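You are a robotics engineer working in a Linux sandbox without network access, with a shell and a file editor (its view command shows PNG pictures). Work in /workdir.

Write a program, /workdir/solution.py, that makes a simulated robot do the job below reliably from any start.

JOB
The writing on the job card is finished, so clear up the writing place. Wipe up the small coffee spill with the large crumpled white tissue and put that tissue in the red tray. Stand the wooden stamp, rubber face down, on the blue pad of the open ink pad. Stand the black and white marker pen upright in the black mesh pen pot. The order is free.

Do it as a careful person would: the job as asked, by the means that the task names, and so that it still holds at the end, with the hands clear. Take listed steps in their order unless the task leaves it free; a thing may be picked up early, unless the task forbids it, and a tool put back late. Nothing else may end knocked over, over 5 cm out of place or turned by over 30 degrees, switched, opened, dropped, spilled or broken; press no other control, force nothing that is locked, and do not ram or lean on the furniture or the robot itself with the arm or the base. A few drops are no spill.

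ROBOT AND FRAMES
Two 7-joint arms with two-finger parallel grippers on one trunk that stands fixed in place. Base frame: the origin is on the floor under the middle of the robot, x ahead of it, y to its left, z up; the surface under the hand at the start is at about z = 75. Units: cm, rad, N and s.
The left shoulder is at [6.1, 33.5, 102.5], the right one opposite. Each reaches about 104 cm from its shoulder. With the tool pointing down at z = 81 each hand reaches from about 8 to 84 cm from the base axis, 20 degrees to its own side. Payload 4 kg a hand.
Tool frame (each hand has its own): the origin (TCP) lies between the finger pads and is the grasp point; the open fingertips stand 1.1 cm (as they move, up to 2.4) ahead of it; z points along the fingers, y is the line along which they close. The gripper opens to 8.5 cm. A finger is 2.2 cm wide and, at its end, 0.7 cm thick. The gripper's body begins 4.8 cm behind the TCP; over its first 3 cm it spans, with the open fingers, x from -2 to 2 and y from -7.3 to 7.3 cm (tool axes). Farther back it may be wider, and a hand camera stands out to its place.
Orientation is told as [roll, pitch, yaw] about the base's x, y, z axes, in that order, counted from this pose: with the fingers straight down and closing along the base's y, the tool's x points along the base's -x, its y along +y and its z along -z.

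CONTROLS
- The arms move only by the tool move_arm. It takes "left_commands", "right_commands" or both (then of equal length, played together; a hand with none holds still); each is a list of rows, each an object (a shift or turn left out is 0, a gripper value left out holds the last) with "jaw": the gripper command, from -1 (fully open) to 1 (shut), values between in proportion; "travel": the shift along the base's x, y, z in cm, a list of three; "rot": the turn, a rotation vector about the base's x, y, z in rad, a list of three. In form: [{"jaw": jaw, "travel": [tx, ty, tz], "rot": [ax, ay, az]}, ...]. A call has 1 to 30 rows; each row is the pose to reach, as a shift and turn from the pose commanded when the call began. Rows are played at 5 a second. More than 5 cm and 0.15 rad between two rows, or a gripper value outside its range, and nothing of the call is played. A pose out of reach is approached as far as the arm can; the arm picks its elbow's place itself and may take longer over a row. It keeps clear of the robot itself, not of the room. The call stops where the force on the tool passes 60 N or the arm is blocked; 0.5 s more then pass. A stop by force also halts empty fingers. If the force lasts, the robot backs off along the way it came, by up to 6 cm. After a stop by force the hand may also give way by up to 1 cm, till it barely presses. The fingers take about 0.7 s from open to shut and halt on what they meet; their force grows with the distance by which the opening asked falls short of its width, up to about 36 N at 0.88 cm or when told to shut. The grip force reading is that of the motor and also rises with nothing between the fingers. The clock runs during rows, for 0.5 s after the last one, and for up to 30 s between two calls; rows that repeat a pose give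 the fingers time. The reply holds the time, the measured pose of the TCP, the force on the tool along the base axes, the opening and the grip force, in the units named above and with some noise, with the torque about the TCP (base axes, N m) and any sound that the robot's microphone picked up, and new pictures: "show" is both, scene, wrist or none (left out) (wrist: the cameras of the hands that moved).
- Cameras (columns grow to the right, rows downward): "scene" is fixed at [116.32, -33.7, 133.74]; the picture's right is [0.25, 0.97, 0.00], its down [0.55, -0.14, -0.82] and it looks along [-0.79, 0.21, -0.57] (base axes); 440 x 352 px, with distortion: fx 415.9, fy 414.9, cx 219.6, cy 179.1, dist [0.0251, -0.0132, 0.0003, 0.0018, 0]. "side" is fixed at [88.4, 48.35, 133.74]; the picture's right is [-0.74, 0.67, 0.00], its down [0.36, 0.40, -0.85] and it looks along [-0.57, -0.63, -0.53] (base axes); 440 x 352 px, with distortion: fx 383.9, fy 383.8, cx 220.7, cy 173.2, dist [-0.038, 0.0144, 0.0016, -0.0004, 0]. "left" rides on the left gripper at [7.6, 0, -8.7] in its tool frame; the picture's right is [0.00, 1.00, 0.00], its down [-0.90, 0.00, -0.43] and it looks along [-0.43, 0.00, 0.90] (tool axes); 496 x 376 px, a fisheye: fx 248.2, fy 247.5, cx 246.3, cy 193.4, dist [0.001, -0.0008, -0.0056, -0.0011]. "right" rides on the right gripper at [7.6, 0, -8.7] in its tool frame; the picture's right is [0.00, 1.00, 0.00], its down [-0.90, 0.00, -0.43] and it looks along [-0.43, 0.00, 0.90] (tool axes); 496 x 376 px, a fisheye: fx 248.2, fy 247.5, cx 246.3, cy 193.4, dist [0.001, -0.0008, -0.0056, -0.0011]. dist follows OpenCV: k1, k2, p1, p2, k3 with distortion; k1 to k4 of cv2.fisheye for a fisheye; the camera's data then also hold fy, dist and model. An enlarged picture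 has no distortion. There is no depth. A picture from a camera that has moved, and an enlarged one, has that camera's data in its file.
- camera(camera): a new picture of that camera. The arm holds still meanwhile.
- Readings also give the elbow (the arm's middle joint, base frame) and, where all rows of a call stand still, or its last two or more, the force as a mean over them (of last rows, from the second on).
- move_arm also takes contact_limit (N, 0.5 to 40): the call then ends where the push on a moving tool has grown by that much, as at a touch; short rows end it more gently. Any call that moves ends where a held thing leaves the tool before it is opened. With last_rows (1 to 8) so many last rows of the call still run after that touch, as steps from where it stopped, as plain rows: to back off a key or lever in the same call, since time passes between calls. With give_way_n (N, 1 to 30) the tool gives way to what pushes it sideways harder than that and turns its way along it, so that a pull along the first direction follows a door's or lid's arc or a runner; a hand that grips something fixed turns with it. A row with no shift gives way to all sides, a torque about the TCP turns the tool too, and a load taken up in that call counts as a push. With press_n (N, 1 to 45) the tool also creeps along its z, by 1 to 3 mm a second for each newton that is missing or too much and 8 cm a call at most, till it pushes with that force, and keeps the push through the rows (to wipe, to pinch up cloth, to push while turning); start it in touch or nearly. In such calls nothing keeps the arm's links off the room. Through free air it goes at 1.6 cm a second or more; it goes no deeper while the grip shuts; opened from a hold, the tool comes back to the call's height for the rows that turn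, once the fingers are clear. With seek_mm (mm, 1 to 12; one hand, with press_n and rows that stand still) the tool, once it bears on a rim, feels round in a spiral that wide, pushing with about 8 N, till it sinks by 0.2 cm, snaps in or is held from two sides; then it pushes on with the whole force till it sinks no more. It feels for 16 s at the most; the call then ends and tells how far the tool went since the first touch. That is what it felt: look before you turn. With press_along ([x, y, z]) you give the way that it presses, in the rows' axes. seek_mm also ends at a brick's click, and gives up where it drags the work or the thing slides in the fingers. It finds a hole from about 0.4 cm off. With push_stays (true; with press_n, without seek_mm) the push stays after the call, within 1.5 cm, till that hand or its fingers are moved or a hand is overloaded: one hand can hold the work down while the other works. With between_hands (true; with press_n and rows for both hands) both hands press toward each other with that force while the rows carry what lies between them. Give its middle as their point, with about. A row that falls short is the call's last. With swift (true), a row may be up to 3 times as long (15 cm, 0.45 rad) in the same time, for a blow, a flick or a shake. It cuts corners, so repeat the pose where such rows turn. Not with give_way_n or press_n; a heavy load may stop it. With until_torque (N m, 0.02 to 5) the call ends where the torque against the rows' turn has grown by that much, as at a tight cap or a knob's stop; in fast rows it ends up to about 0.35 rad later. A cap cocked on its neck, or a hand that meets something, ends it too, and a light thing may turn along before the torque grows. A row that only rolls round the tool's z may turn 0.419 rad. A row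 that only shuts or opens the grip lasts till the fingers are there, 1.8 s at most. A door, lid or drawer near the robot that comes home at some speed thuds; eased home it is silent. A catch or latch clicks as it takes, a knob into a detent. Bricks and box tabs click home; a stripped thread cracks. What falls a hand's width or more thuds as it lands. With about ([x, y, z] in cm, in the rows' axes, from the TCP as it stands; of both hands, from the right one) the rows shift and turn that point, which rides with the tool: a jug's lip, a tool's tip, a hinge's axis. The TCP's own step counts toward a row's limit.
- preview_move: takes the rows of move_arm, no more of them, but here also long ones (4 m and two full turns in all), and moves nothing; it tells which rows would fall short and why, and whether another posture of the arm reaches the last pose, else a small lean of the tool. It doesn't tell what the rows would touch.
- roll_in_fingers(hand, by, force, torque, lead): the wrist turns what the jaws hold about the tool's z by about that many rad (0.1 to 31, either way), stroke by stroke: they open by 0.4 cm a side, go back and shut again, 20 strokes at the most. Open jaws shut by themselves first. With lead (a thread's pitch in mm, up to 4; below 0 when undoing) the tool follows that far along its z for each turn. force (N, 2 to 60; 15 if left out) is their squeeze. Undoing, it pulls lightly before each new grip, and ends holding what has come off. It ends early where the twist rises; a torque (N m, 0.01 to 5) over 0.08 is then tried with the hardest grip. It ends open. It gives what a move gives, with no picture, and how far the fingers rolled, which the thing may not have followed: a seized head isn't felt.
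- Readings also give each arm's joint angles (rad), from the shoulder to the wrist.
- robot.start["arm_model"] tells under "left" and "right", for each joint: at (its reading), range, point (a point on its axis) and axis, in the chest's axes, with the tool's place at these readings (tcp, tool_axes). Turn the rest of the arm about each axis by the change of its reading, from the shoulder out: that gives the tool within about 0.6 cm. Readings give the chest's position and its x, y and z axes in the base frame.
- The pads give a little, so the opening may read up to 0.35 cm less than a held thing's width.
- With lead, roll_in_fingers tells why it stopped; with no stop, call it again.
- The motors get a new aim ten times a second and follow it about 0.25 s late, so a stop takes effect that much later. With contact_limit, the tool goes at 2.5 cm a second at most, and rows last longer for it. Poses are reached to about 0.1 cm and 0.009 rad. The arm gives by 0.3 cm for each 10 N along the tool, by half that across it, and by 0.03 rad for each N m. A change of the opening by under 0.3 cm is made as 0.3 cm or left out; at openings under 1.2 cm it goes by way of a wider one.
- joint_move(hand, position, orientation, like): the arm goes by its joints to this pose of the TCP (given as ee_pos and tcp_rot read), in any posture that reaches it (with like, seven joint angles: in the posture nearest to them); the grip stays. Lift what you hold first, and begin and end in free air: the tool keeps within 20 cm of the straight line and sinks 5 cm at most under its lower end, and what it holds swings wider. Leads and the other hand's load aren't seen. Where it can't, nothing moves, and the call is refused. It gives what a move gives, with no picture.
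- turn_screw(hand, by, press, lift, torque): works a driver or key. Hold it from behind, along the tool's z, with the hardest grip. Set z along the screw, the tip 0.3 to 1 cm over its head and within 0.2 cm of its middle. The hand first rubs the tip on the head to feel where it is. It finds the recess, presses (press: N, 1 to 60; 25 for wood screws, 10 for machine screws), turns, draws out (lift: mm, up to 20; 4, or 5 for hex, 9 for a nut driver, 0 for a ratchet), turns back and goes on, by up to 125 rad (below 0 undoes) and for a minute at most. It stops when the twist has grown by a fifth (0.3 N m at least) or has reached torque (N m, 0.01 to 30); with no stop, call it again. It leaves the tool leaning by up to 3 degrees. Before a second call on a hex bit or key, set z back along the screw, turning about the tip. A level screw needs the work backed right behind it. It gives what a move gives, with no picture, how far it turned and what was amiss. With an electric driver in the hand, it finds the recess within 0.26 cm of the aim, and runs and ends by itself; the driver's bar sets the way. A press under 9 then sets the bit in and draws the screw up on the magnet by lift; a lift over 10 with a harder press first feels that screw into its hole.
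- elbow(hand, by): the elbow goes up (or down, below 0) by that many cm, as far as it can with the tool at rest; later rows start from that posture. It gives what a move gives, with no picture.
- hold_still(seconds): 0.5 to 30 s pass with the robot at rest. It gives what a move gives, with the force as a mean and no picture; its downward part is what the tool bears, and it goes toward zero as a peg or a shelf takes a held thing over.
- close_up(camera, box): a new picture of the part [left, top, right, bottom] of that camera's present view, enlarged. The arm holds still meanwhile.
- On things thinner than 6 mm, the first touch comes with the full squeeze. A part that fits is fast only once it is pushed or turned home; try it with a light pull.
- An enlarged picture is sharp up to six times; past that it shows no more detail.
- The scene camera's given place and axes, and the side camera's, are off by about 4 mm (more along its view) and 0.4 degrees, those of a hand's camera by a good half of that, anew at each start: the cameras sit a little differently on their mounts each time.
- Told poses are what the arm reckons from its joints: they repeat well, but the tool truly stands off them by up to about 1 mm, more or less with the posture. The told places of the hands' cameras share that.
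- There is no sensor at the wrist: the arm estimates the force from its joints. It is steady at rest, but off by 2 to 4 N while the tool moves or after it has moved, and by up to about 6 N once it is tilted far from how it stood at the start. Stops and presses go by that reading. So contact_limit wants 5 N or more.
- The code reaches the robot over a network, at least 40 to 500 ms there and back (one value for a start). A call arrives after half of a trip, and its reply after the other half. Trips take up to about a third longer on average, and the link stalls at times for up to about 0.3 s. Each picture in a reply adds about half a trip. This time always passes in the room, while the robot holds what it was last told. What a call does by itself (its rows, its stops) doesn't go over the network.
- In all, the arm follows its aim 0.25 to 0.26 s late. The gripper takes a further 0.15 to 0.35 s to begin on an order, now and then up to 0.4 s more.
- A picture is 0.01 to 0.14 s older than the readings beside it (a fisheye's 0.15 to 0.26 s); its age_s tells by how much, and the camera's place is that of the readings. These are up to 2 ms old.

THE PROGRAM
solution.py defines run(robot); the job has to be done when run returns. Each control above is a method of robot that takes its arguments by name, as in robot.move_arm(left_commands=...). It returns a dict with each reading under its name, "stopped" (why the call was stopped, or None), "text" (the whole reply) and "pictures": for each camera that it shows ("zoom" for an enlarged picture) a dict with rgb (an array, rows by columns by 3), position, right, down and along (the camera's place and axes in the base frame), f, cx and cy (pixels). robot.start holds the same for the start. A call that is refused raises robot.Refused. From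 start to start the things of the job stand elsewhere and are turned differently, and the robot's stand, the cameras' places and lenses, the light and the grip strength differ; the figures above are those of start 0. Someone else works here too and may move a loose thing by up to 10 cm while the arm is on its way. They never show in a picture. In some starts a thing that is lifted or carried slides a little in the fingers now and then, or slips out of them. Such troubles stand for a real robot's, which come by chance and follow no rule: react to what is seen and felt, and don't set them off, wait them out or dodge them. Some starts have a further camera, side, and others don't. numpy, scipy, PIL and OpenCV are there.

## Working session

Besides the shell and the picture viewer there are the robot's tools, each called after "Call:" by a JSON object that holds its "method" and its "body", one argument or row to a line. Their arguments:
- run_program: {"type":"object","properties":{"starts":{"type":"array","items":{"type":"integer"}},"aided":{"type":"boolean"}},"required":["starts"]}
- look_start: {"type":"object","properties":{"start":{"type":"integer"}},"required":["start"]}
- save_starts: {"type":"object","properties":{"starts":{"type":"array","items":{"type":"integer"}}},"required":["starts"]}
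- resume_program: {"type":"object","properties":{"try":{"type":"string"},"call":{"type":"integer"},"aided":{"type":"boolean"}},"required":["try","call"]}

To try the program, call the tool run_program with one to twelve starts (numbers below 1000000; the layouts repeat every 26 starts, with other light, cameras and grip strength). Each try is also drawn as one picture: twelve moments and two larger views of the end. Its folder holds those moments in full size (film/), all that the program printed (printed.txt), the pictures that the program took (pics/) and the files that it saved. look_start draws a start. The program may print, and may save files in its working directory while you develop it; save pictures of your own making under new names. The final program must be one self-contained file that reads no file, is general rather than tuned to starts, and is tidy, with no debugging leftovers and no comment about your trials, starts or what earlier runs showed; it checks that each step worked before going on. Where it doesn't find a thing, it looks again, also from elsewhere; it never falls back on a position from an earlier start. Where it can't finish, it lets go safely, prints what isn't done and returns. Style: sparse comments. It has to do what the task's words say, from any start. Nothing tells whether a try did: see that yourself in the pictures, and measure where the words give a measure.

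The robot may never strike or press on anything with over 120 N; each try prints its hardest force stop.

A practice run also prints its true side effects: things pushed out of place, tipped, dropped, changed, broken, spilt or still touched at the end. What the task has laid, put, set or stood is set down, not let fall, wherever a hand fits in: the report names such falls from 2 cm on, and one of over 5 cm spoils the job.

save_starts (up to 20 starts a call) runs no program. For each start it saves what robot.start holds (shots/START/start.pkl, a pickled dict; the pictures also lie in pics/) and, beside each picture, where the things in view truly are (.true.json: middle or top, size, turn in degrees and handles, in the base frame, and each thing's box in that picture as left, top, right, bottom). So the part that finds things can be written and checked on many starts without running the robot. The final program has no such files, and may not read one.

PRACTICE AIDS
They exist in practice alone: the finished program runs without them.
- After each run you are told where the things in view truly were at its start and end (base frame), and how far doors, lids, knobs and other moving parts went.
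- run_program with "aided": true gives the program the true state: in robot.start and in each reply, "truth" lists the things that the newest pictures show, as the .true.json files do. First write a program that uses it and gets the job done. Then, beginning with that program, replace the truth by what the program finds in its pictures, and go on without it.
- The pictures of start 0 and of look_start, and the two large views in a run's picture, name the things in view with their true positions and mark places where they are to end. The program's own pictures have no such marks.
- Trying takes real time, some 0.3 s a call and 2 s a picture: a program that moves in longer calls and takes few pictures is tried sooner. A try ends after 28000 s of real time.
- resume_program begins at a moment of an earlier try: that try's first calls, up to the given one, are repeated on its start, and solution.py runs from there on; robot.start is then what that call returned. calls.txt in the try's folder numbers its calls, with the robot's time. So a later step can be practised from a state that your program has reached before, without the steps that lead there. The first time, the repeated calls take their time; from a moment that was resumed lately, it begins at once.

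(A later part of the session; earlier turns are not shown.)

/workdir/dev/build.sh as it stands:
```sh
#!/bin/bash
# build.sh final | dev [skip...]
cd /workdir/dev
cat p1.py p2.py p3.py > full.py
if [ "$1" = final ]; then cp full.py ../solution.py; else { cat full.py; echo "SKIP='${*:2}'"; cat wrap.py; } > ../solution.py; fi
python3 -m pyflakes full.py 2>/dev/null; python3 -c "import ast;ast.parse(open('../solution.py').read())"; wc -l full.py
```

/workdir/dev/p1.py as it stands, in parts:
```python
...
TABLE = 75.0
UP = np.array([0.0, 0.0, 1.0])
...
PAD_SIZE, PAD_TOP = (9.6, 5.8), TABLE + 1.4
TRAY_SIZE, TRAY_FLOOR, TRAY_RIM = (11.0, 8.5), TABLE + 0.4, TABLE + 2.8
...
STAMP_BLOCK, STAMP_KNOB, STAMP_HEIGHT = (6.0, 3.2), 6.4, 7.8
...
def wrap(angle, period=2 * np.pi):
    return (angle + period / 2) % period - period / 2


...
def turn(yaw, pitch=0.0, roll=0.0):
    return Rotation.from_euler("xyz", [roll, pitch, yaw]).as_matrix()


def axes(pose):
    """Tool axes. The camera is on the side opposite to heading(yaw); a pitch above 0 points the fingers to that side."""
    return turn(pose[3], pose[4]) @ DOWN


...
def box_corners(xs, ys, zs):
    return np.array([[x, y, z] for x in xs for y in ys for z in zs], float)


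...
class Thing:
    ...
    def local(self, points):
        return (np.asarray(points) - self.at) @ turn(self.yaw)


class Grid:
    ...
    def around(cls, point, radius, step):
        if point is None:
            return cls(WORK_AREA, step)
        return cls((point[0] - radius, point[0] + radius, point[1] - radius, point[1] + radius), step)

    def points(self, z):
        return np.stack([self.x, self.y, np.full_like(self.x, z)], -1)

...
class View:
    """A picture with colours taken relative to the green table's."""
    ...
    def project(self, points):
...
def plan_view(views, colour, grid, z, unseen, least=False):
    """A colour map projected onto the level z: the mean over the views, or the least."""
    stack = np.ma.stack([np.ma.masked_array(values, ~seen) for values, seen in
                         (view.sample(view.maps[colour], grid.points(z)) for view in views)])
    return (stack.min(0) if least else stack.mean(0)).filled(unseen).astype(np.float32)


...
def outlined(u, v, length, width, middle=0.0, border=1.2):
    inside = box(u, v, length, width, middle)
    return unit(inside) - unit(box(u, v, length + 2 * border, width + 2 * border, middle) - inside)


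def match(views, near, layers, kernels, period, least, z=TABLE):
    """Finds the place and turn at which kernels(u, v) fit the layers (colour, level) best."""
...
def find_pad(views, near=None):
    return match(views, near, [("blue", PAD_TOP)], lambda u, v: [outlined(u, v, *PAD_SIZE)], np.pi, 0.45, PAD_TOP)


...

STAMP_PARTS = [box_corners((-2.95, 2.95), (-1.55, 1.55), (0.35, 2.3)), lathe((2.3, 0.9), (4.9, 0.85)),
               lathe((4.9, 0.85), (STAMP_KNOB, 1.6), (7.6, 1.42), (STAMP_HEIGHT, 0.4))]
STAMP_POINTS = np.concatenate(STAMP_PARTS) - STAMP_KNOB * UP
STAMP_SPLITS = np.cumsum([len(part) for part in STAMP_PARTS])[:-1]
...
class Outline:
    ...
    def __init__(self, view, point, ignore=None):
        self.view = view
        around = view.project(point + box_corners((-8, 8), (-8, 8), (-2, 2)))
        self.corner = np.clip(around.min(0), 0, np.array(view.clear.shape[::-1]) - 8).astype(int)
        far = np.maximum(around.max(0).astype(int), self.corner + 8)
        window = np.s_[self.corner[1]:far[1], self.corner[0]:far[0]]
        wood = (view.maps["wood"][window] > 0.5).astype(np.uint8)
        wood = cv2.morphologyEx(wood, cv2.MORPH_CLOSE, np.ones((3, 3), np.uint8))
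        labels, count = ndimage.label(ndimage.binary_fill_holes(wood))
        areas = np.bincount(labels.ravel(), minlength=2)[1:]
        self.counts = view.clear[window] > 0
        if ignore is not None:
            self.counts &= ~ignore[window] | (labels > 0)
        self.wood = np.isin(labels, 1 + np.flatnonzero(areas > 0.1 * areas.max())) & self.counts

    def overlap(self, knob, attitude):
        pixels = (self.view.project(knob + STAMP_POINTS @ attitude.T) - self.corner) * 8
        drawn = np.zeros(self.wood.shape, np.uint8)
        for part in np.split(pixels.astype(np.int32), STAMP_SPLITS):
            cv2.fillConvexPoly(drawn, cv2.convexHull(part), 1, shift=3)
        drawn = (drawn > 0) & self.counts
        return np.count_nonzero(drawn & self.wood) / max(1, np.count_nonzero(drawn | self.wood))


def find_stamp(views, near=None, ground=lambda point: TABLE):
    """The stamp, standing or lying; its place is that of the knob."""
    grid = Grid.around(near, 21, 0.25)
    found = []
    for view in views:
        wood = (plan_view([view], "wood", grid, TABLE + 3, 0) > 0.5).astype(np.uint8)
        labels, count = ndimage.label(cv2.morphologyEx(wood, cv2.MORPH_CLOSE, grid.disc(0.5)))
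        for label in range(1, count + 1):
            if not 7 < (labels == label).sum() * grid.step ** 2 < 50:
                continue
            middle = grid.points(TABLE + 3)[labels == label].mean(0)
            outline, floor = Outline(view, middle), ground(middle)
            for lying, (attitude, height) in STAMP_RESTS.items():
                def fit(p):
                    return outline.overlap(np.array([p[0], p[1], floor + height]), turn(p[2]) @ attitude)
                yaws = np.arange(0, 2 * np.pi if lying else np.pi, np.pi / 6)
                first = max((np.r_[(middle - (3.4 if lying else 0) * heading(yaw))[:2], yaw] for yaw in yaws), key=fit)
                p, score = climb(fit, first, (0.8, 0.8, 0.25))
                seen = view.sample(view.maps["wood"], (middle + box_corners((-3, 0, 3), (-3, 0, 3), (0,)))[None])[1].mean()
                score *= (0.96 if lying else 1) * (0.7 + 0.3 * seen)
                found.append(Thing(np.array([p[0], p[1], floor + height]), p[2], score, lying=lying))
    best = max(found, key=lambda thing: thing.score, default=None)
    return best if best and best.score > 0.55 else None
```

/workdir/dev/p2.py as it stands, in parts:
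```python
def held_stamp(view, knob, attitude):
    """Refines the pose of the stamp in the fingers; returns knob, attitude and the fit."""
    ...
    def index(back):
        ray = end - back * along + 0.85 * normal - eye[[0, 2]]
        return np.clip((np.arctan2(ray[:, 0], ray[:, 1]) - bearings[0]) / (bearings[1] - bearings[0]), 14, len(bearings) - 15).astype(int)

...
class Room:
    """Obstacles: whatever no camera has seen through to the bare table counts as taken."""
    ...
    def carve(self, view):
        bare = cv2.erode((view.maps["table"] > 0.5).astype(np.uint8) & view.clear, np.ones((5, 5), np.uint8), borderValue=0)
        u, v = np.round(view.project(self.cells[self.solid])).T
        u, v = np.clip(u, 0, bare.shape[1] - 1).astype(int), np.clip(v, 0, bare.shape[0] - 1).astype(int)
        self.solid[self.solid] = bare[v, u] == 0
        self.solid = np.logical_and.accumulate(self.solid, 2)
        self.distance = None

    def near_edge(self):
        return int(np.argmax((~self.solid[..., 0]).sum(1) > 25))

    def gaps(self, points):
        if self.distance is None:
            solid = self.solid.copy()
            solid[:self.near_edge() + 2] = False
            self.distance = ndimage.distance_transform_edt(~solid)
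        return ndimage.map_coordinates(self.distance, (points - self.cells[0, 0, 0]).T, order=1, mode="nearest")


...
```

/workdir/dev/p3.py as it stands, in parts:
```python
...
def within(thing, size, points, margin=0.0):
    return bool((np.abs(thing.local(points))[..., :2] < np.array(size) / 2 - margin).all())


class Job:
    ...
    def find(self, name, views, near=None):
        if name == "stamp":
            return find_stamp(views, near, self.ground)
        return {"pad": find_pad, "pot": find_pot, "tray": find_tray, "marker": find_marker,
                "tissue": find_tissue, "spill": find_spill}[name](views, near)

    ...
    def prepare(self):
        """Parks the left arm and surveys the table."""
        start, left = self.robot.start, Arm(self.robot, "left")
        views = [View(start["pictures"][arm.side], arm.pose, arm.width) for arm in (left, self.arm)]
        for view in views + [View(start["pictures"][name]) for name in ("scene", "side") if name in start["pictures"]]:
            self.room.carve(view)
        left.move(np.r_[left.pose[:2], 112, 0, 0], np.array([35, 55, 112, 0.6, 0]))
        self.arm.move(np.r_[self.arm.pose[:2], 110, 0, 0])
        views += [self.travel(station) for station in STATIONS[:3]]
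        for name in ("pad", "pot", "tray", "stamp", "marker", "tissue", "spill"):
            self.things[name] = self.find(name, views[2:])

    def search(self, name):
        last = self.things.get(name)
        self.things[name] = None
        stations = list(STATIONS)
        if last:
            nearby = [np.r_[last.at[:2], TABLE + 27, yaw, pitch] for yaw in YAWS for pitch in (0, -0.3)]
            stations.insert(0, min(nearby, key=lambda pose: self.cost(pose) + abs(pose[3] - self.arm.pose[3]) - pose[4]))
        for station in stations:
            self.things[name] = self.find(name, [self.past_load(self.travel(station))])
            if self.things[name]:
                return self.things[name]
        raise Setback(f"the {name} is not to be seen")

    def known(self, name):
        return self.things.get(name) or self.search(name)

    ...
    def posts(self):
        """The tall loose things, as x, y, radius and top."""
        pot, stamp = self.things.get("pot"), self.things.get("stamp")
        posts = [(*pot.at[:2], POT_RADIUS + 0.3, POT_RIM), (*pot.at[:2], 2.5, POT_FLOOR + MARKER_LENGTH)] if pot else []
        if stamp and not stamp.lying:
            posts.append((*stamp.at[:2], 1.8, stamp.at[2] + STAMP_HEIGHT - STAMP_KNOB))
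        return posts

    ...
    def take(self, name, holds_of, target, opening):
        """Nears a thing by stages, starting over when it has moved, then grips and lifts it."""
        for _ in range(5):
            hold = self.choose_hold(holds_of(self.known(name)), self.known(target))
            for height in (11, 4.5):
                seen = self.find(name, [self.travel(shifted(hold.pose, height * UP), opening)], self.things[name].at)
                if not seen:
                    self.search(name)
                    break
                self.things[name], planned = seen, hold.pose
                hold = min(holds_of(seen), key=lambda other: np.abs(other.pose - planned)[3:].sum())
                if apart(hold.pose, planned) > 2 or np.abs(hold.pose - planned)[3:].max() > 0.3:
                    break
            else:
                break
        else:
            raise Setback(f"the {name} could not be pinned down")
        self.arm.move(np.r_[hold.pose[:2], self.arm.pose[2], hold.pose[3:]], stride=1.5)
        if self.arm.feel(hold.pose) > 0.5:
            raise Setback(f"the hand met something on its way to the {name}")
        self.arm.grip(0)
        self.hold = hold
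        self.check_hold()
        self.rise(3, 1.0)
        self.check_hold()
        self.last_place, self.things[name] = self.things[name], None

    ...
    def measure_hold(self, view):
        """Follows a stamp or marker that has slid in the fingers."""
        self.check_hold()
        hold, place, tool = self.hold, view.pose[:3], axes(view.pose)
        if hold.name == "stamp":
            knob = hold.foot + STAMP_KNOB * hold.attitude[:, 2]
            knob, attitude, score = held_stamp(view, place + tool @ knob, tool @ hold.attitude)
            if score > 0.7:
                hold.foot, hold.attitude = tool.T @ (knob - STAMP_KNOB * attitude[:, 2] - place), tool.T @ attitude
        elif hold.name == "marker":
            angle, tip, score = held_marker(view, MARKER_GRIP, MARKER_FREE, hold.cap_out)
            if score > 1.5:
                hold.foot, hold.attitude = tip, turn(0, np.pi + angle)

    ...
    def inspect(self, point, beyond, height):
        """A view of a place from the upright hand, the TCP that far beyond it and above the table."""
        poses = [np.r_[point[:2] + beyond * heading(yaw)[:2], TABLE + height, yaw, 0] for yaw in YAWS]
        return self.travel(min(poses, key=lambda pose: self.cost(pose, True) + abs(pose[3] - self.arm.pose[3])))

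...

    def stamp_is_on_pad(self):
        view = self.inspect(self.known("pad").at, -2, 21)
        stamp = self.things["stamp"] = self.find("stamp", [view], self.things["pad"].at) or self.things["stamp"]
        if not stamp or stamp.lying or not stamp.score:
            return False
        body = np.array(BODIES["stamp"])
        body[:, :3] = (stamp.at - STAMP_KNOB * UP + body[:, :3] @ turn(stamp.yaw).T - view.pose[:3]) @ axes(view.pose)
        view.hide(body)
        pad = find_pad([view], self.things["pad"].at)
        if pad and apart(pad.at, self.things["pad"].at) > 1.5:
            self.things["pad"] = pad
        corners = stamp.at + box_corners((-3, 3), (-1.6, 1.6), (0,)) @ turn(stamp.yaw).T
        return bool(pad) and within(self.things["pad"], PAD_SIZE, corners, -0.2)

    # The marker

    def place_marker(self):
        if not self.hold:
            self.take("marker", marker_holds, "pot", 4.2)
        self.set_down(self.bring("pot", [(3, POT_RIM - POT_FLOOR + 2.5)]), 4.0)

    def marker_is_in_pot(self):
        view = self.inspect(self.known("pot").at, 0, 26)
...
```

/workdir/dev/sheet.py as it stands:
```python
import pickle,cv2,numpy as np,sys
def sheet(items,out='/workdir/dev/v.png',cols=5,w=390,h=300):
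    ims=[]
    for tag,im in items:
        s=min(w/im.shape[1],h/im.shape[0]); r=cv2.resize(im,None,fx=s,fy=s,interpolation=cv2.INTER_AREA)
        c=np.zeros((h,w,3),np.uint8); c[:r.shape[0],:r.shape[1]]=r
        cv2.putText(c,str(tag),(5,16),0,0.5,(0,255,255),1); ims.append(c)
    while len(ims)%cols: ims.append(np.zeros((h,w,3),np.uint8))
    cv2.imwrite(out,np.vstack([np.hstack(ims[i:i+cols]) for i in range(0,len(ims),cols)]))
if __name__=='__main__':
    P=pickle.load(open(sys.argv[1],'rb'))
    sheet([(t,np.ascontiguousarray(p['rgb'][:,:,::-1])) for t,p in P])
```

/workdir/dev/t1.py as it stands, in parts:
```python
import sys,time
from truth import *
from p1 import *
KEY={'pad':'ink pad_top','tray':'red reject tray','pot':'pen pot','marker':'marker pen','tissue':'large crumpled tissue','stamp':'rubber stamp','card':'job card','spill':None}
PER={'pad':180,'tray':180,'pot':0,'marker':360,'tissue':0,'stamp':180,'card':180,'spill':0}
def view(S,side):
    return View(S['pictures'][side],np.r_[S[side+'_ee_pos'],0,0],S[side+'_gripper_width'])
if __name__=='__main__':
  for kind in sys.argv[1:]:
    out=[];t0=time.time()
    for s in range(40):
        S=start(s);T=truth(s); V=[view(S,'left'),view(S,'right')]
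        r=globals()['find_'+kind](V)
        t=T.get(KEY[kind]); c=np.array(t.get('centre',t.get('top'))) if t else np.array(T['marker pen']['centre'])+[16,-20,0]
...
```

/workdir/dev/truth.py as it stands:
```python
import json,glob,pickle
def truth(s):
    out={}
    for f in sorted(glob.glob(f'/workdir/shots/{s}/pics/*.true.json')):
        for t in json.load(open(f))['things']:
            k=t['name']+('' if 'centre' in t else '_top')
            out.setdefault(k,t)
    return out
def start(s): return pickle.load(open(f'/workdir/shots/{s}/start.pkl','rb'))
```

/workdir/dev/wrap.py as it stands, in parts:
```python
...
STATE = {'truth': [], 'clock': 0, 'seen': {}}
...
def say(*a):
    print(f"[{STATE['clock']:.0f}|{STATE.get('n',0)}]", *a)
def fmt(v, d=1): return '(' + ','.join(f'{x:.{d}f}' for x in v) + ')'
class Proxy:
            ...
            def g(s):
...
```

```bash
cd /workdir; head -60 runs/009_start0/printed.txt | cut -c1-200; ls runs/009_start0 runs/009_start0/pics | head -30
```

```text
[14|5] find pad (50.1,-18.1,76.4) y100 s0.69   err (-0.2,0.4) 0d
[14|5] find pot (49.4,-40.6,75.4) y0 s0.36   
[14|5] find tray (63.7,-38.9,75.4) y2 s0.64   
[14|5] find stamp (37.3,11.9,81.4) y74 s0.84   err (-0.2,0.4) -2d
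[14|5] find marker (49.7,11.4,75.9) y90 s0.73   err (-0.3,0.4) 0d
[14|5] find tissue (60.2,3.3,76.4) y173 s0.85  (10.5,2.7) err (0.1,0.1)
[14|5] find spill (67.9,-9.5,75.0) y0 s0.96   
[14|5] CHECK marker_first False {'centre': [50.0, 11.0, 75.9], 'tilt': 0, 'yaw': 90.0}
[14|6] plan 28.0 (37.3,11.9,81.5)(30,14) (50.1,-18.2,82.9)(-124,14)
[20|7] find stamp (37.3,11.6,81.4) y74 s0.93   err (-0.2,0.1) -2d
[21|8] find stamp (37.3,11.6,81.4) y73 s0.92   err (-0.2,0.1) -3d
[28|11] grip 0 -> 3.12 at (37.31,11.59,81.54)
[30|13] plan 1.1 (50.1,-18.2,82.9)(-123,14)
[39|15] held stamp w 3.07 foot (47.2,-22.9,80.5) tilt 0 T [47.0, -23.3, 83.8] tilt 2 foot [79.9, 87.8]
[39|15] find pad (50.6,-18.3,76.4) y102 s0.74   err (0.3,0.2) 2d
[43|17]   stop: stopped in row 9 (right hand): the force on the tool changed by as much as was asked; the commanded pose now l [50.28, -18.73, 83.42] [0.0, 1.8, 1.5] 3.12
[45|18]   stop: stopped in row 3 (right hand): the force on the tool changed by as much as was asked; the commanded pose now l [50.26, -18.73, 83.42] [-0.5, 1.8, 1.3] 3.12
[47|19] grip 7.0 -> 6.96 at (50.27,-18.73,83.42)
[52|21] find stamp (50.5,-18.9,82.8) y88 s0.87   err (0.1,-0.1) -7d
[52|21] CHECK stamp_is_on_pad False {'centre': [50.4, -18.8, 80.3], 'tilt': 0, 'yaw': -85.0}
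[52|22] plan 0.8 (50.5,-18.9,82.9)(-30,0) (50.6,-18.3,82.9)(-17,0)
[57|23] find stamp (50.4,-18.6,82.8) y106 s0.85   err (0.0,0.2) 11d
[58|24] find stamp (50.5,-18.6,82.8) y100 s0.85   err (0.1,0.2) 5d
[65|27] grip 0 -> 3.17 at (50.46,-18.67,82.92)
[66|29] plan 0.0 (50.6,-18.3,82.9)(-29,0)
[69|30] held stamp w 3.17 foot (56.2,-21.2,79.9) tilt 0 T [55.9, -21.3, 84.3] tilt 1 foot [80.3, 88.2]
[69|30] find pad (50.4,-18.3,76.4) y98 s0.73   err (0.1,0.2) -2d
[74|32]   stop: stopped in row 11 (right hand): the force on the tool changed by as much as was asked; the commanded pose now  [50.1, -18.37, 82.93] [0.8, 0.7, 1.2] 3.17
[76|33]   stop: stopped in row 3 (right hand): the force on the tool changed by as much as was asked; the commanded pose now l [50.07, -18.36, 82.92] [0.9, 0.9, 1.2] 3.17
[78|34] grip 7.0 -> 7.07 at (50.08,-18.36,82.93)
[82|36] find stamp (50.0,-18.1,82.8) y109 s0.83   err (-0.1,0.3) 10d
[82|36] CHECK stamp_is_on_pad False {'centre': [50.1, -18.4, 80.3], 'tilt': 0, 'yaw': -81.0}
[82|37] plan 0.8 (50.0,-18.1,82.9)(-30,0) (50.4,-18.3,82.9)(-41,0)
[84|38] find stamp (50.2,-18.3,82.8) y106 s0.86   err (0.1,0.1) 7d
[86|39] find stamp (50.1,-18.2,82.8) y106 s0.85   err (-0.0,0.2) 7d
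[93|42] grip 0 -> 3.17 at (49.99,-18.25,82.88)
[94|44] plan 0.1 (50.4,-18.3,82.9)(-37,0)
[97|45] held stamp w 3.17 foot (55.6,-22.0,80.0) tilt 0 T [55.3, -22.1, 84.3] tilt 1 foot [80.4, 88.3]
[97|45] find pad (50.3,-18.2,76.4) y97 s0.72   err (0.0,0.3) -3d
[102|47]   stop: stopped in row 11 (right hand): the force on the tool changed by as much as was asked; the commanded pose now  [49.8, -18.28, 82.88] [-0.4, 1.1, 1.0] 3.17
[104|48]   stop: stopped in row 3 (right hand): the force on the tool changed by as much as was asked; the commanded pose now l [49.82, -18.25, 82.88] [0.0, 1.1, 0.9] 3.17
[106|49] grip 7.0 -> 7.07 at (49.79,-18.17,82.88)
[110|51] find stamp (49.9,-18.0,82.8) y102 s0.84   err (0.1,0.3) 5d
[110|51] CHECK stamp_is_on_pad False {'centre': [49.8, -18.3, 80.3], 'tilt': 0, 'yaw': -83.0}
[110|52] plan 0.8 (49.9,-18.0,82.9)(-30,0) (50.3,-18.2,82.9)(-35,0)
[112|53] find stamp (49.7,-18.0,82.8) y106 s0.85   err (-0.1,0.3) 9d
[114|54] find stamp (49.9,-18.2,82.8) y106 s0.86   err (0.1,0.1) 9d
[121|57] grip 0 -> 3.17 at (49.88,-18.16,82.86)
[122|59] plan 0.1 (50.3,-18.2,82.9)(-39,0)
[125|60] held stamp w 3.17 foot (55.2,-22.0,80.3) tilt 2 T [54.9, -22.0, 84.3] tilt 2 foot [80.3, 88.3]
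[125|60] find pad (50.3,-18.2,76.4) y97 s0.72   err (-0.0,0.3) -3d
[130|62]   stop: stopped in row 11 (right hand): the force on the tool changed by as much as was asked; the commanded pose now  [50.24, -18.2, 82.88] [1.6, 2.4, 0.8] 3.17
[132|63]   stop: stopped in row 3 (right hand): the force on the tool changed by as much as was asked; the commanded pose now l [50.24, -18.19, 82.87] [1.7, 2.0, 1.0] 3.17
[134|64] grip 7.0 -> 6.96 at (50.23,-18.22,82.89)
[138|66] find stamp (50.1,-18.2,82.8) y106 s0.84   err (0.1,0.1) 9d
[138|66] CHECK stamp_is_on_pad False {'centre': [50.0, -18.3, 80.3], 'tilt': 0, 'yaw': -83.0}
[138|67] plan 0.8 (50.1,-18.2,82.9)(-30,0) (50.3,-18.2,82.9)(-39,0)
[140|68] find stamp (50.0,-18.0,82.8) y104 s0.86   err (-0.0,0.3) 7d
[142|69] find stamp (50.1,-18.1,82.8) y106 s0.85   err (0.1,0.2) 9d
[148|72] grip 0 -> 3.17 at (50.11,-18.10,82.86)
runs/009_start0:
calls.txt
film
film.png
log.pkl
pics
printed.txt
solution.py

runs/009_start0/pics:
000_left.json
000_left.png
000_right.json
000_right.png
000_scene.json
000_scene.png
000_side.json
000_side.png
004_right.json
004_right.png
005_right.json
005_right.png
007_right.json
007_right.png
010_right.json
010_right.png
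011_right.json
011_right.png
021_right.json
021_right.png
```

View /workdir/runs/009_start0/film.png

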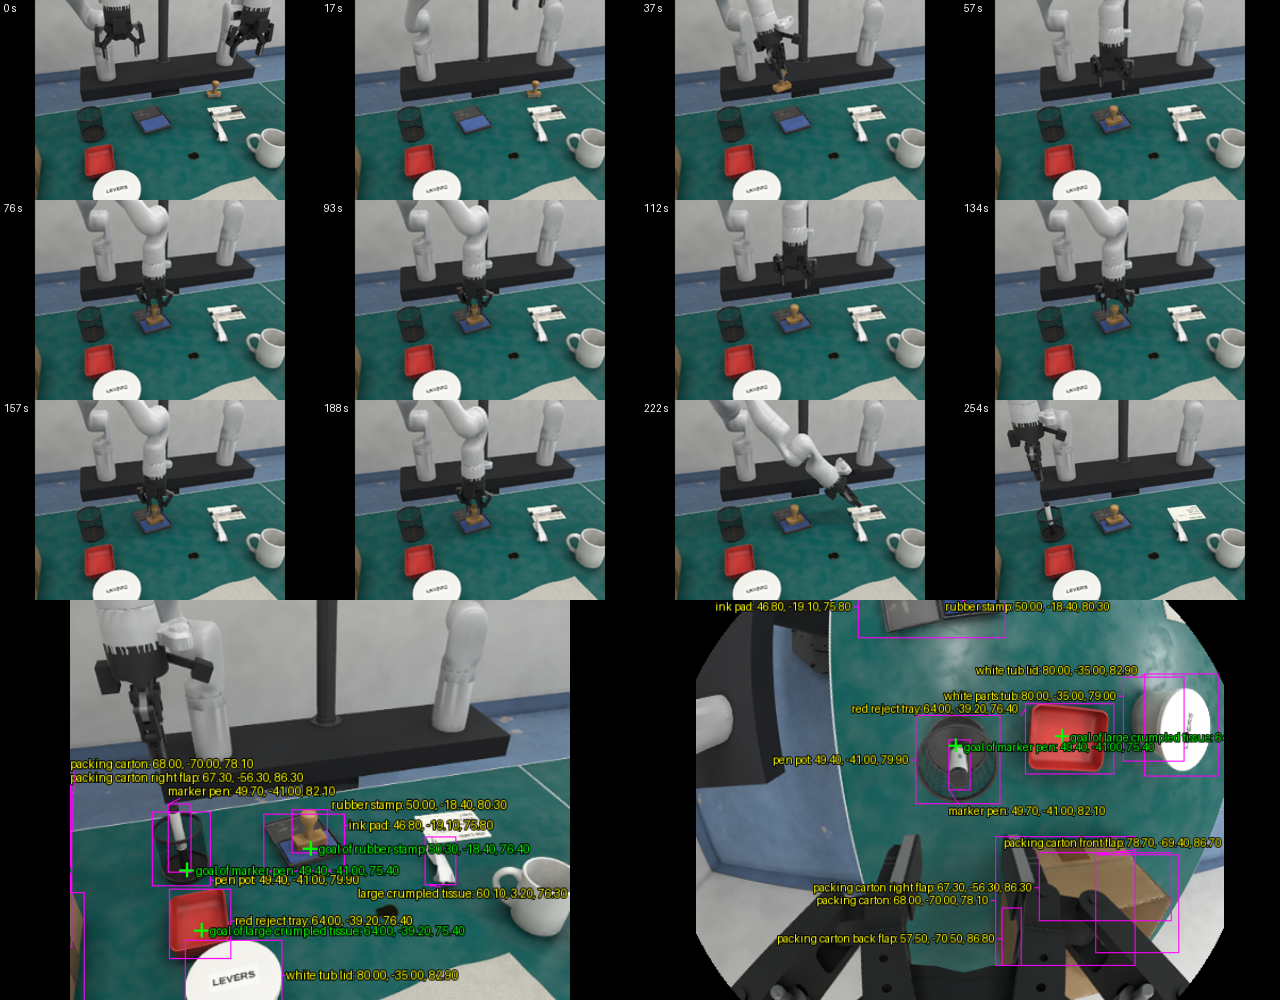

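```bash
cd /workdir/dev; cat > rp.py <<'E'
import glob,json,pickle,sys
exec(open('/workdir/dev/p1.py').read()+open('/workdir/dev/p2.py').read()+open('/workdir/dev/p3.py').read())
from sheet import sheet
def load(f):
    c=json.load(open(f[:-4]+'.json')); c={k:(np.array(v) if isinstance(v,list) else v) for k,v in c.items()}
    c['rgb']=cv2.imread(f)[:,:,::-1].copy(); return c
def rundir(r): return glob.glob(f'/workdir/runs/{int(r):03d}_*')[0]
def views(r):
    d=rundir(r); L=pickle.load(open(d+'/log.pkl','rb'))['log']; out=[]
    fs=sorted(glob.glob(d+'/pics/*_right.png'))[1:]; k=0
    for e in L:
        while k<len(fs) and np.linalg.norm(np.array(json.load(open(fs[k][:-4]+'.json'))['position'])-e['position'])>0.03: k+=1
        if k>=len(fs): break
        v=View(load(fs[k]),e['pose'],e['width']); v.log=e; v.n=e['n']; v.file=fs[k]; out.append(v); k+=1
    return out
def startviews(r):
    d=rundir(r); out=[]
    for n in ('left','right','scene','side'):
        f=d+f'/pics/000_{n}.png'
        if not glob.glob(f): continue
        c=load(f)
        out.append(View(c,np.r_[c['position']+[7.58,0,-8.73],0,0],8.5) if n in('left','right') else View(c))
    return out
def bgr(v): return np.ascontiguousarray(v.camera['rgb'][:,:,::-1])
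def tr(v,name,key='centre'):
    for t in v.log['truth']:
        if t['name']==name and key in t: return t
def heightmap(room):
    h=room.solid.sum(2); im=cv2.applyColorMap((h*9).clip(0,255).astype(np.uint8),cv2.COLORMAP_JET)
    return cv2.resize(im,None,fx=5,fy=5,interpolation=cv2.INTER_NEAREST)
E
python3 - <<'E'
from rp import *
V=views(9); print([v.n for v in V])
room=Room(); items=[]
for v in startviews(9): room.carve(v)
items.append(('start',heightmap(room)))
for v in V[:3]: room.carve(v)
items.append(('survey',heightmap(room)))
for v in V[:3]+[V[6]]:
    im=bgr(v); im[v.clear==0,2]//=2; items.append((v.n,im))
sheet(items,cols=3,w=620,h=440)
E
```

```text
[3, 4, 5, 7, 8, 15, 21, 23, 24, 30, 36, 38, 39, 45, 51, 53, 54, 60, 66, 68, 69, 75, 81, 83, 84, 90, 96, 98, 99, 107, 109, 110, 116, 122]
```

View /workdir/dev/v.png

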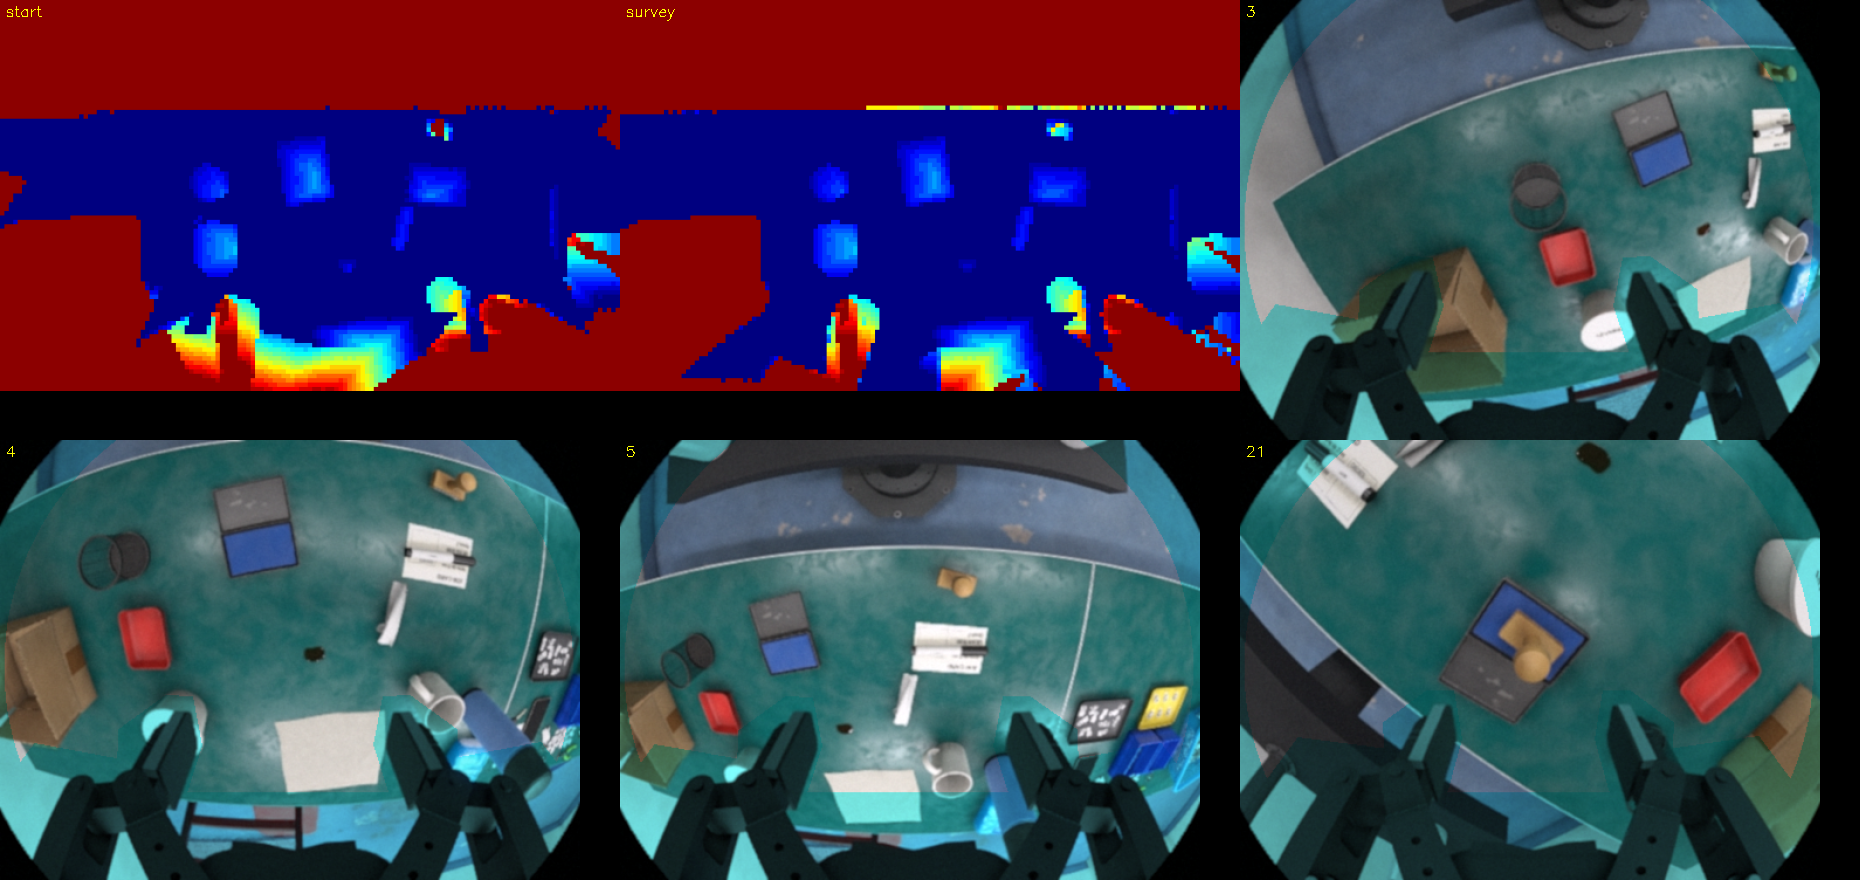

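```bash
cd /workdir/dev; python3 - <<'E'
from rp import *
V={v.n:v for v in views(9)}; items=[]
for n in (36,38,39,8):
    v=V[n]; s=find_stamp([v],[50,-18] if n>8 else [37,11],lambda p:PAD_TOP if n>8 else TABLE); t=tr(v,'rubber stamp'); print(s,t['centre'],t['yaw'])
    im=bgr(v); c=v.project(s.at-3*UP).astype(int); w=np.s_[max(0,c[1]-60):c[1]+60,c[0]-70:c[0]+70]
    big=lambda a:cv2.resize(a[w],None,fx=4,fy=4,interpolation=cv2.INTER_NEAREST)
    a=big(im); o=np.array([c[0]-70,max(0,c[1]-60)])
    for at,yaw,col in((s.at,s.yaw,(0,255,255)),(np.array(t['centre'])+2.5*UP,np.radians(t['yaw']),(0,255,0))):
        px=((v.project(at+STAMP_POINTS@turn(yaw).T)-o+0.5)*4).astype(np.int32)
        for part in np.split(px,STAMP_SPLITS): cv2.polylines(a,[cv2.convexHull(part)],True,col,1)
    items.append((n,a)); items.append(('wood/blue',big((np.dstack([v.maps['blue'],v.maps['wood'],v.maps['wood']])*255).astype(np.uint8))))
sheet(items,cols=4,w=480,h=410)
E
```

```text
Thing(at=array([ 50.07253695, -18.14125616,  82.8       ]), yaw=np.float64(1.8443951023931953), score=np.float64(0.8403846153846154), size=(0.0, 0.0), lying='') [50.1, -18.4, 80.3] -81.0
Thing(at=array([ 50.05349127, -18.10249377,  82.8       ]), yaw=np.float64(1.8443951023931953), score=np.float64(0.8562118126272913), size=(0.0, 0.0), lying='') [50.1, -18.4, 80.3] -81.0
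Thing(at=array([ 50.13863179, -18.1832998 ,  82.8       ]), yaw=np.float64(1.8443951023931953), score=np.float64(0.8554768846314036), size=(0.0, 0.0), lying='') [50.1, -18.4, 80.3] -81.0
Thing(at=array([37.32030387, 11.57209945, 81.4       ]), yaw=np.float64(1.2971975511965976), score=np.float64(0.9187790998448008), size=(0.0, 0.0), lying='') [37.5, 11.5, 78.9] 76.0
```

View /workdir/dev/v.png

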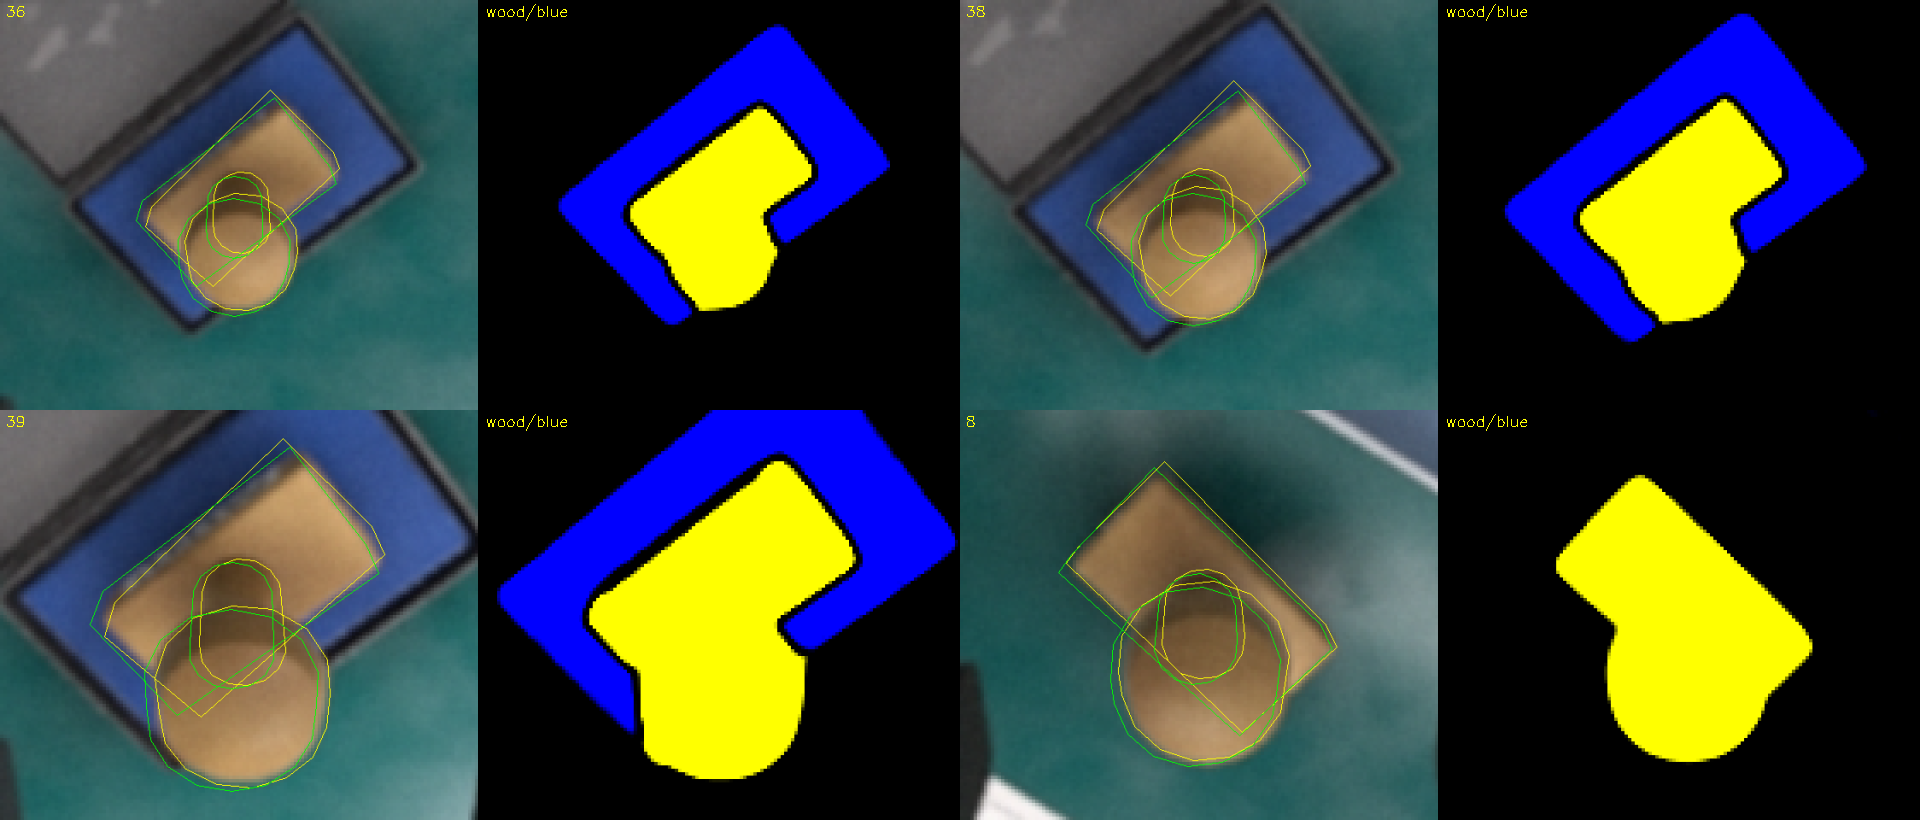

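```bash
cd /workdir/dev; python3 - <<'E'
from rp import *
from truth import *
def sv(S,side): return View(S['pictures'][side],np.r_[S[side+'_ee_pos'],0,0],S[side+'_gripper_width'])
R={'pad':[],'tray':[]}
for s in range(0,40,2):
    S=start(s);T=truth(s);V=[sv(S,'right')]
    for k,name,col,z in(('pad','ink pad_top','blue',PAD_TOP),('tray','red reject tray','red',TRAY_RIM)):
        t=T.get(name)
        if not t: continue
        c=np.array(t.get('top',t.get('centre'))); g=Grid.around(c,9,0.1); m=plan_view(V,col,g,z,np.nan)
        u,v,_=np.moveaxis(Thing(c,np.radians(t['yaw'])).local(g.points(z)),-1,0)
        if np.isnan(m[(abs(u)<7)&(abs(v)<5.5)]).any(): continue
        R[k].append((m[(abs(v)<1.5)&(abs(u)<7)].sum()*.01/3,m[(abs(u)<2.5)&(abs(v)<5.5)].sum()*.01/5))
for k in R: print(k,np.round(np.array(R[k]).T,1))
E
```

```text
pad [[10.4 10.5 10.2 10.3 10.4 10.4 10.4 10.3 10.3 10.3 10.4 10.5 10.4 10.3
  10.3]
 [ 6.6  6.7  6.5  6.6  6.7  6.5  6.5  6.6  6.6  6.6  6.6  6.7  6.7  6.6
   6.6]]
tray [[11.2 11.  11.3 11.  11.  11.1 11.2 10.9 11.4 10.9 11.2 11.1 11.1 11.3
  11.6]
 [ 8.7  8.7  8.6  8.5  8.7  8.7  8.5  8.6  8.5  8.5  9.1  8.5  8.5  8.7
   8.4]]
```

```bash
cd /workdir/dev; python3 - <<'E'
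p=open('p1.py').read()
p=p.replace('''    return match(views, near, [("blue", PAD_TOP)], lambda u, v: [outlined(u, v, *PAD_SIZE)], np.pi, 0.45, PAD_TOP)''',
'''    length, width = np.add(PAD_SIZE, 0.75)  # the pad's dark frame looks blue as well
    return match(views, near, [("blue", PAD_TOP)], lambda u, v: [outlined(u, v, length, width)], np.pi, 0.55, PAD_TOP)''')
p=p.replace('''        self.wood = np.isin(labels, 1 + np.flatnonzero(areas > 0.1 * areas.max())) & self.counts
''','''        wood = np.isin(labels, 1 + np.flatnonzero(areas > 0.1 * areas.max())).astype(np.float32)
        blur = 0.2 * view.camera["f"] / np.linalg.norm(point - view.camera["position"])
        self.wood = cv2.GaussianBlur(wood, (0, 0), blur) * self.counts
        self.area = self.wood.sum()
''')
p=p.replace('''        return np.count_nonzero(drawn & self.wood) / max(1, np.count_nonzero(drawn | self.wood))''',
'''        shared = self.wood[drawn].sum()
        return shared / max(1, np.count_nonzero(drawn) + self.area - shared)''')
p=p.replace("box_corners((-2.95, 2.95), (-1.55, 1.55), (0.35, 2.3))","box_corners((-2.85, 2.85), (-1.45, 1.45), (0.6, 2.3))")
p=p.replace("(STAMP_KNOB, 1.6), (7.6, 1.42)","(STAMP_KNOB, 1.52), (7.6, 1.35)")
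p=p.replace("best.score > 0.55 else None","best.score > 0.5 else None")
open('p1.py','w').write(p)
p=open('p2.py').read()
p=p.replace("solid[:self.near_edge() + 2] = False","solid[:self.near_edge() + 4] = False")
p=p.replace('''    def near_edge(self):''','''    def forget(self, point, radius):
        self.solid[np.hypot(self.grid.x - point[0], self.grid.y - point[1]) < radius] = False
        self.distance = None

    def near_edge(self):''')
open('p2.py','w').write(p)
p=open('p3.py').read()
p=p.replace('''            self.things[name] = self.find(name, views[2:])
''','''            self.things[name] = self.find(name, views[2:])
        for x, y, radius, _ in self.posts():
            self.room.forget((x, y), radius + 3)
''')
a=p.index("    def stamp_is_on_pad"); b=p.index("    # The marker")
p=p[:a]+'''    def stamp_is_on_pad(self):
        view = self.inspect(self.known("pad").at, 3, 20)
        view.maps["blue"] = np.maximum(view.maps["blue"], cv2.dilate(view.maps["wood"], np.ones((5, 5))))
        pad = self.things["pad"] = self.find("pad", [view], self.things["pad"].at) or self.things["pad"]
        stamp = self.things["stamp"] = self.find("stamp", [view], pad.at)
        if not stamp or stamp.lying:
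            return False
        return within(pad, PAD_SIZE, stamp.at + box_corners((-3, 3), (-1.6, 1.6), (0,)) @ turn(stamp.yaw).T, -0.2)

'''+p[b:]
p=p.replace("if score > 0.7:","if score > 0.6:")
p=p.replace("self.last_place, self.things[name] = self.things[name], None","self.things[name] = None")
open('p3.py','w').write(p)
p=open('wrap.py').read()
p=p.replace('''    print(f"[{STATE['clock']:.0f}|{STATE.get('n',0)}]", *a)''','''    with open('log.txt', 'a') as f: _print(f"[{STATE['clock']:.0f}|{STATE.get('n',0)}]", *a, file=f)
_print = print
def print(*a):
    say('PRINT', *a); _print(*[str(x)[:70] for x in a])''')
open('wrap.py','w').write(p)
E
python3 - <<'E'
from rp import *
for v in views(9):
    t=tr(v,'rubber stamp'); h=v.log['hold']
    if not t: continue
    if h is None and v.n<100:
        s=find_stamp([v],t['centre'],lambda p:PAD_TOP if v.n>8 else TABLE)
        v.maps["blue"] = np.maximum(v.maps["blue"], cv2.dilate(v.maps["wood"], np.ones((5, 5)))); p=find_pad([v],[50,-18])
        if s: print(v.n,np.round(s.at[:2]-t['centre'][:2],1),round(wrap(np.degrees(s.yaw)-t['yaw'],180)),round(s.score,2),s.lying, p and (np.round(p.at[:2]-[50.3,-18.4],1),round(np.degrees(p.yaw)),round(p.score,2)))
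    elif h and h['name']=='stamp':
        R=axes(v.pose); k,A,sc=held_stamp(v,v.pose[:3]+R@(h['foot']+6.4*h['attitude'][:,2]),R@h['attitude'])
        print(v.n,'held',np.round(k-2.5*A[:,2]-t['centre'],1),np.round(Rotation.from_matrix(A).as_euler('xyz',degrees=True)),t['yaw'],t['tilt'],round(sc,2))
E
python3 t1.py stamp pad; ./build.sh dev tissue
```

```text
4 [-0.2  0.4] 3 0.83  (array([-0.1,  0.2]), 100, 0.93)
5 [-0.2  0.2] 0 0.85  (array([-0.3,  0.2]), 100, 0.92)
7 [-0.1  0.1] 0 0.86  (array([-0.3,  0.3]), 100, 0.89)
8 [-0.2  0.2] -2 0.87  None
15 held [0.2 0.4 0.6] [ -0.  -0. -76.] -77.0 2 0.93
21 [ 0.1 -0. ] -5 0.86  (array([ 0.1, -0.2]), 100, 0.84)
23 [0.1 0.2] 4 0.86  (array([0.1, 0.2]), 100, 0.86)
24 [0.2 0.2] 4 0.85  (array([0.1, 0. ]), 100, 0.8)
30 held [ 0.   0.2 -0.2] [ 0. -0. 97.] -83.0 1 0.9
36 [-0.1  0.3] 1 0.85  (array([0. , 0.2]), 100, 0.87)
38 [0.1 0.2] 3 0.86  (array([0.1, 0.2]), 100, 0.88)
39 [0.1 0.2] 1 0.86  (array([0.1, 0.2]), 100, 0.81)
45 held [ 0.1  0.2 -0.2] [ 0. -0. 92.] -88.0 1 0.92
51 [0.  0.3] 3 0.85  (array([0.1, 0.2]), 100, 0.9)
53 [0.  0.3] 2 0.86  (array([0.1, 0.2]), 100, 0.91)
54 [0.1 0.2] 3 0.86  (array([0.1, 0. ]), 98, 0.81)
60 held [ 0.1  0.1 -0.1] [ 0. -0. 88.] -92.0 2 0.92
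66 [0.1 0.2] 3 0.85  (array([0.1, 0.2]), 100, 0.88)
68 [0.  0.2] 0 0.86  (array([0.1, 0.2]), 100, 0.89)
69 [-0.   0.3] 2 0.85  (array([0.1, 0. ]), 100, 0.81)
75 held [ 0.1  0.2 -0.1] [ 0. -0. 88.] -92.0 1 0.92
81 [0.1 0.3] 2 0.85  (array([0. , 0.2]), 100, 0.89)
83 [0.1 0.2] 4 0.86  (array([0.1, 0.2]), 100, 0.9)
84 [0.2 0.2] 4 0.86  (array([0.1, 0. ]), 100, 0.81)
90 held [ 0.1  0.2 -0. ] [ 0. -0. 95.] -86.0 1 0.92
96 [0.1 0.2] 1 0.85  (array([0.1, 0.2]), 100, 0.88)
stamp 0.12s 0:-0.3,0.5,3(0.79) 1:0.2,-0.3,-3(0.83) 2:0.0,0.5,-3(0.80) 3:0.1,0.1,3(0.85) 4:-0.2,-0.0,-2(0.87) 5:0.0,-0.1,-1(0.79) 6:0.1,0.2,-1(0.81) 7:-0.0,-0.0,-2(0.83) 8:-0.0,-0.2,1(0.86) 9:-0.6,-0.0,10(0.82) 10:0.2,-0.0,1(0.85) 11:-0.1,-0.0,1(0.84) 12:-0.1,-0.0,1(0.84) 13:-0.2,-0.1,-0(0.85) 14:-0.2,0.3,6(0.80) 15:0.2,0.3,2(0.80) 16:-0.2,-0.3,4(0.84) 17:-0.3,0.1,-1(0.79) 18:-0.0,0.2,-1(0.85) 19:0.0,0.1,3(0.85) 20:-0.2,0.1,2(0.86) 21:-0.1,-0.2,-4(0.84) 22:-0.5,-0.2,1(0.81) 23:-0.4,-0.1,-1(0.79) 24:None 25:0.0,-0.2,-2(0.77) 26:-0.1,-0.2,-0(0.84) 27:-0.3,0.5,2(0.82) 28:0.2,-0.0,-5(0.79) 29:0.3,0.1,-3(0.86) 30:-0.1,0.1,2(0.82) 31:-0.3,0.4,-6(0.76) 32:-0.7,-0.0,2(0.76) 33:-0.2,-0.1,7(0.83) 34:-0.2,-0.3,1(0.86) 35:-0.2,-0.1,3(0.86) 36:0.0,0.1,-2(0.86) 37:-0.2,-0.1,-2(0.86) 38:-0.2,0.7,-3(0.74) 39:-0.1,0.1,-2(0.85)
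pad 0.16s 0:-0.3,0.1,-2(0.83) 1:0.1,-0.4,0(0.92) 2:-0.1,0.3,0(0.86) 3:0.0,0.2,-0(0.92) 4:0.1,-0.1,0(0.90) 5:-0.0,0.1,0(0.92) 6:0.2,0.3,0(0.87) 7:-0.3,0.0,0(0.90) 8:0.1,0.0,0(0.93) 9:0.1,-0.0,0(0.90) 10:0.1,-0.1,0(0.91) 11:-0.2,-0.2,1(0.89) 12:0.1,0.2,-0(0.91) 13:-0.2,-0.0,-0(0.93) 14:-0.4,0.1,-1(0.90) 15:0.3,0.1,0(0.76) 16:-0.2,-0.2,-0(0.93) 17:-0.2,-0.1,-0(0.93) 18:0.0,-0.0,0(0.87) 19:0.0,-0.1,-0(0.86) 20:0.1,-0.3,0(0.91) 21:-0.1,-0.2,1(0.91) 22:-0.3,-0.1,0(0.85) 23:-0.1,-0.3,0(0.85) 24:-0.6,-0.3,-0(0.92) 25:-0.1,0.1,-0(0.93) 26:-0.2,-0.0,0(0.93) 27:-0.1,0.1,2(0.84) 28:0.1,0.1,0(0.93) 29:0.3,0.2,-2(0.86) 30:-0.2,-0.2,0(0.91) 31:-0.2,0.1,0(0.92) 32:-0.2,-0.0,0(0.83) 33:-0.0,0.0,0(0.86) 34:-0.2,0.0,0(0.92) 35:-0.2,-0.0,0(0.89) 36:0.2,0.0,0(0.88) 37:-0.0,-0.2,1(0.92) 38:0.0,0.3,-0(0.85) 39:-0.2,-0.0,-0(0.88)
1086 full.py
```

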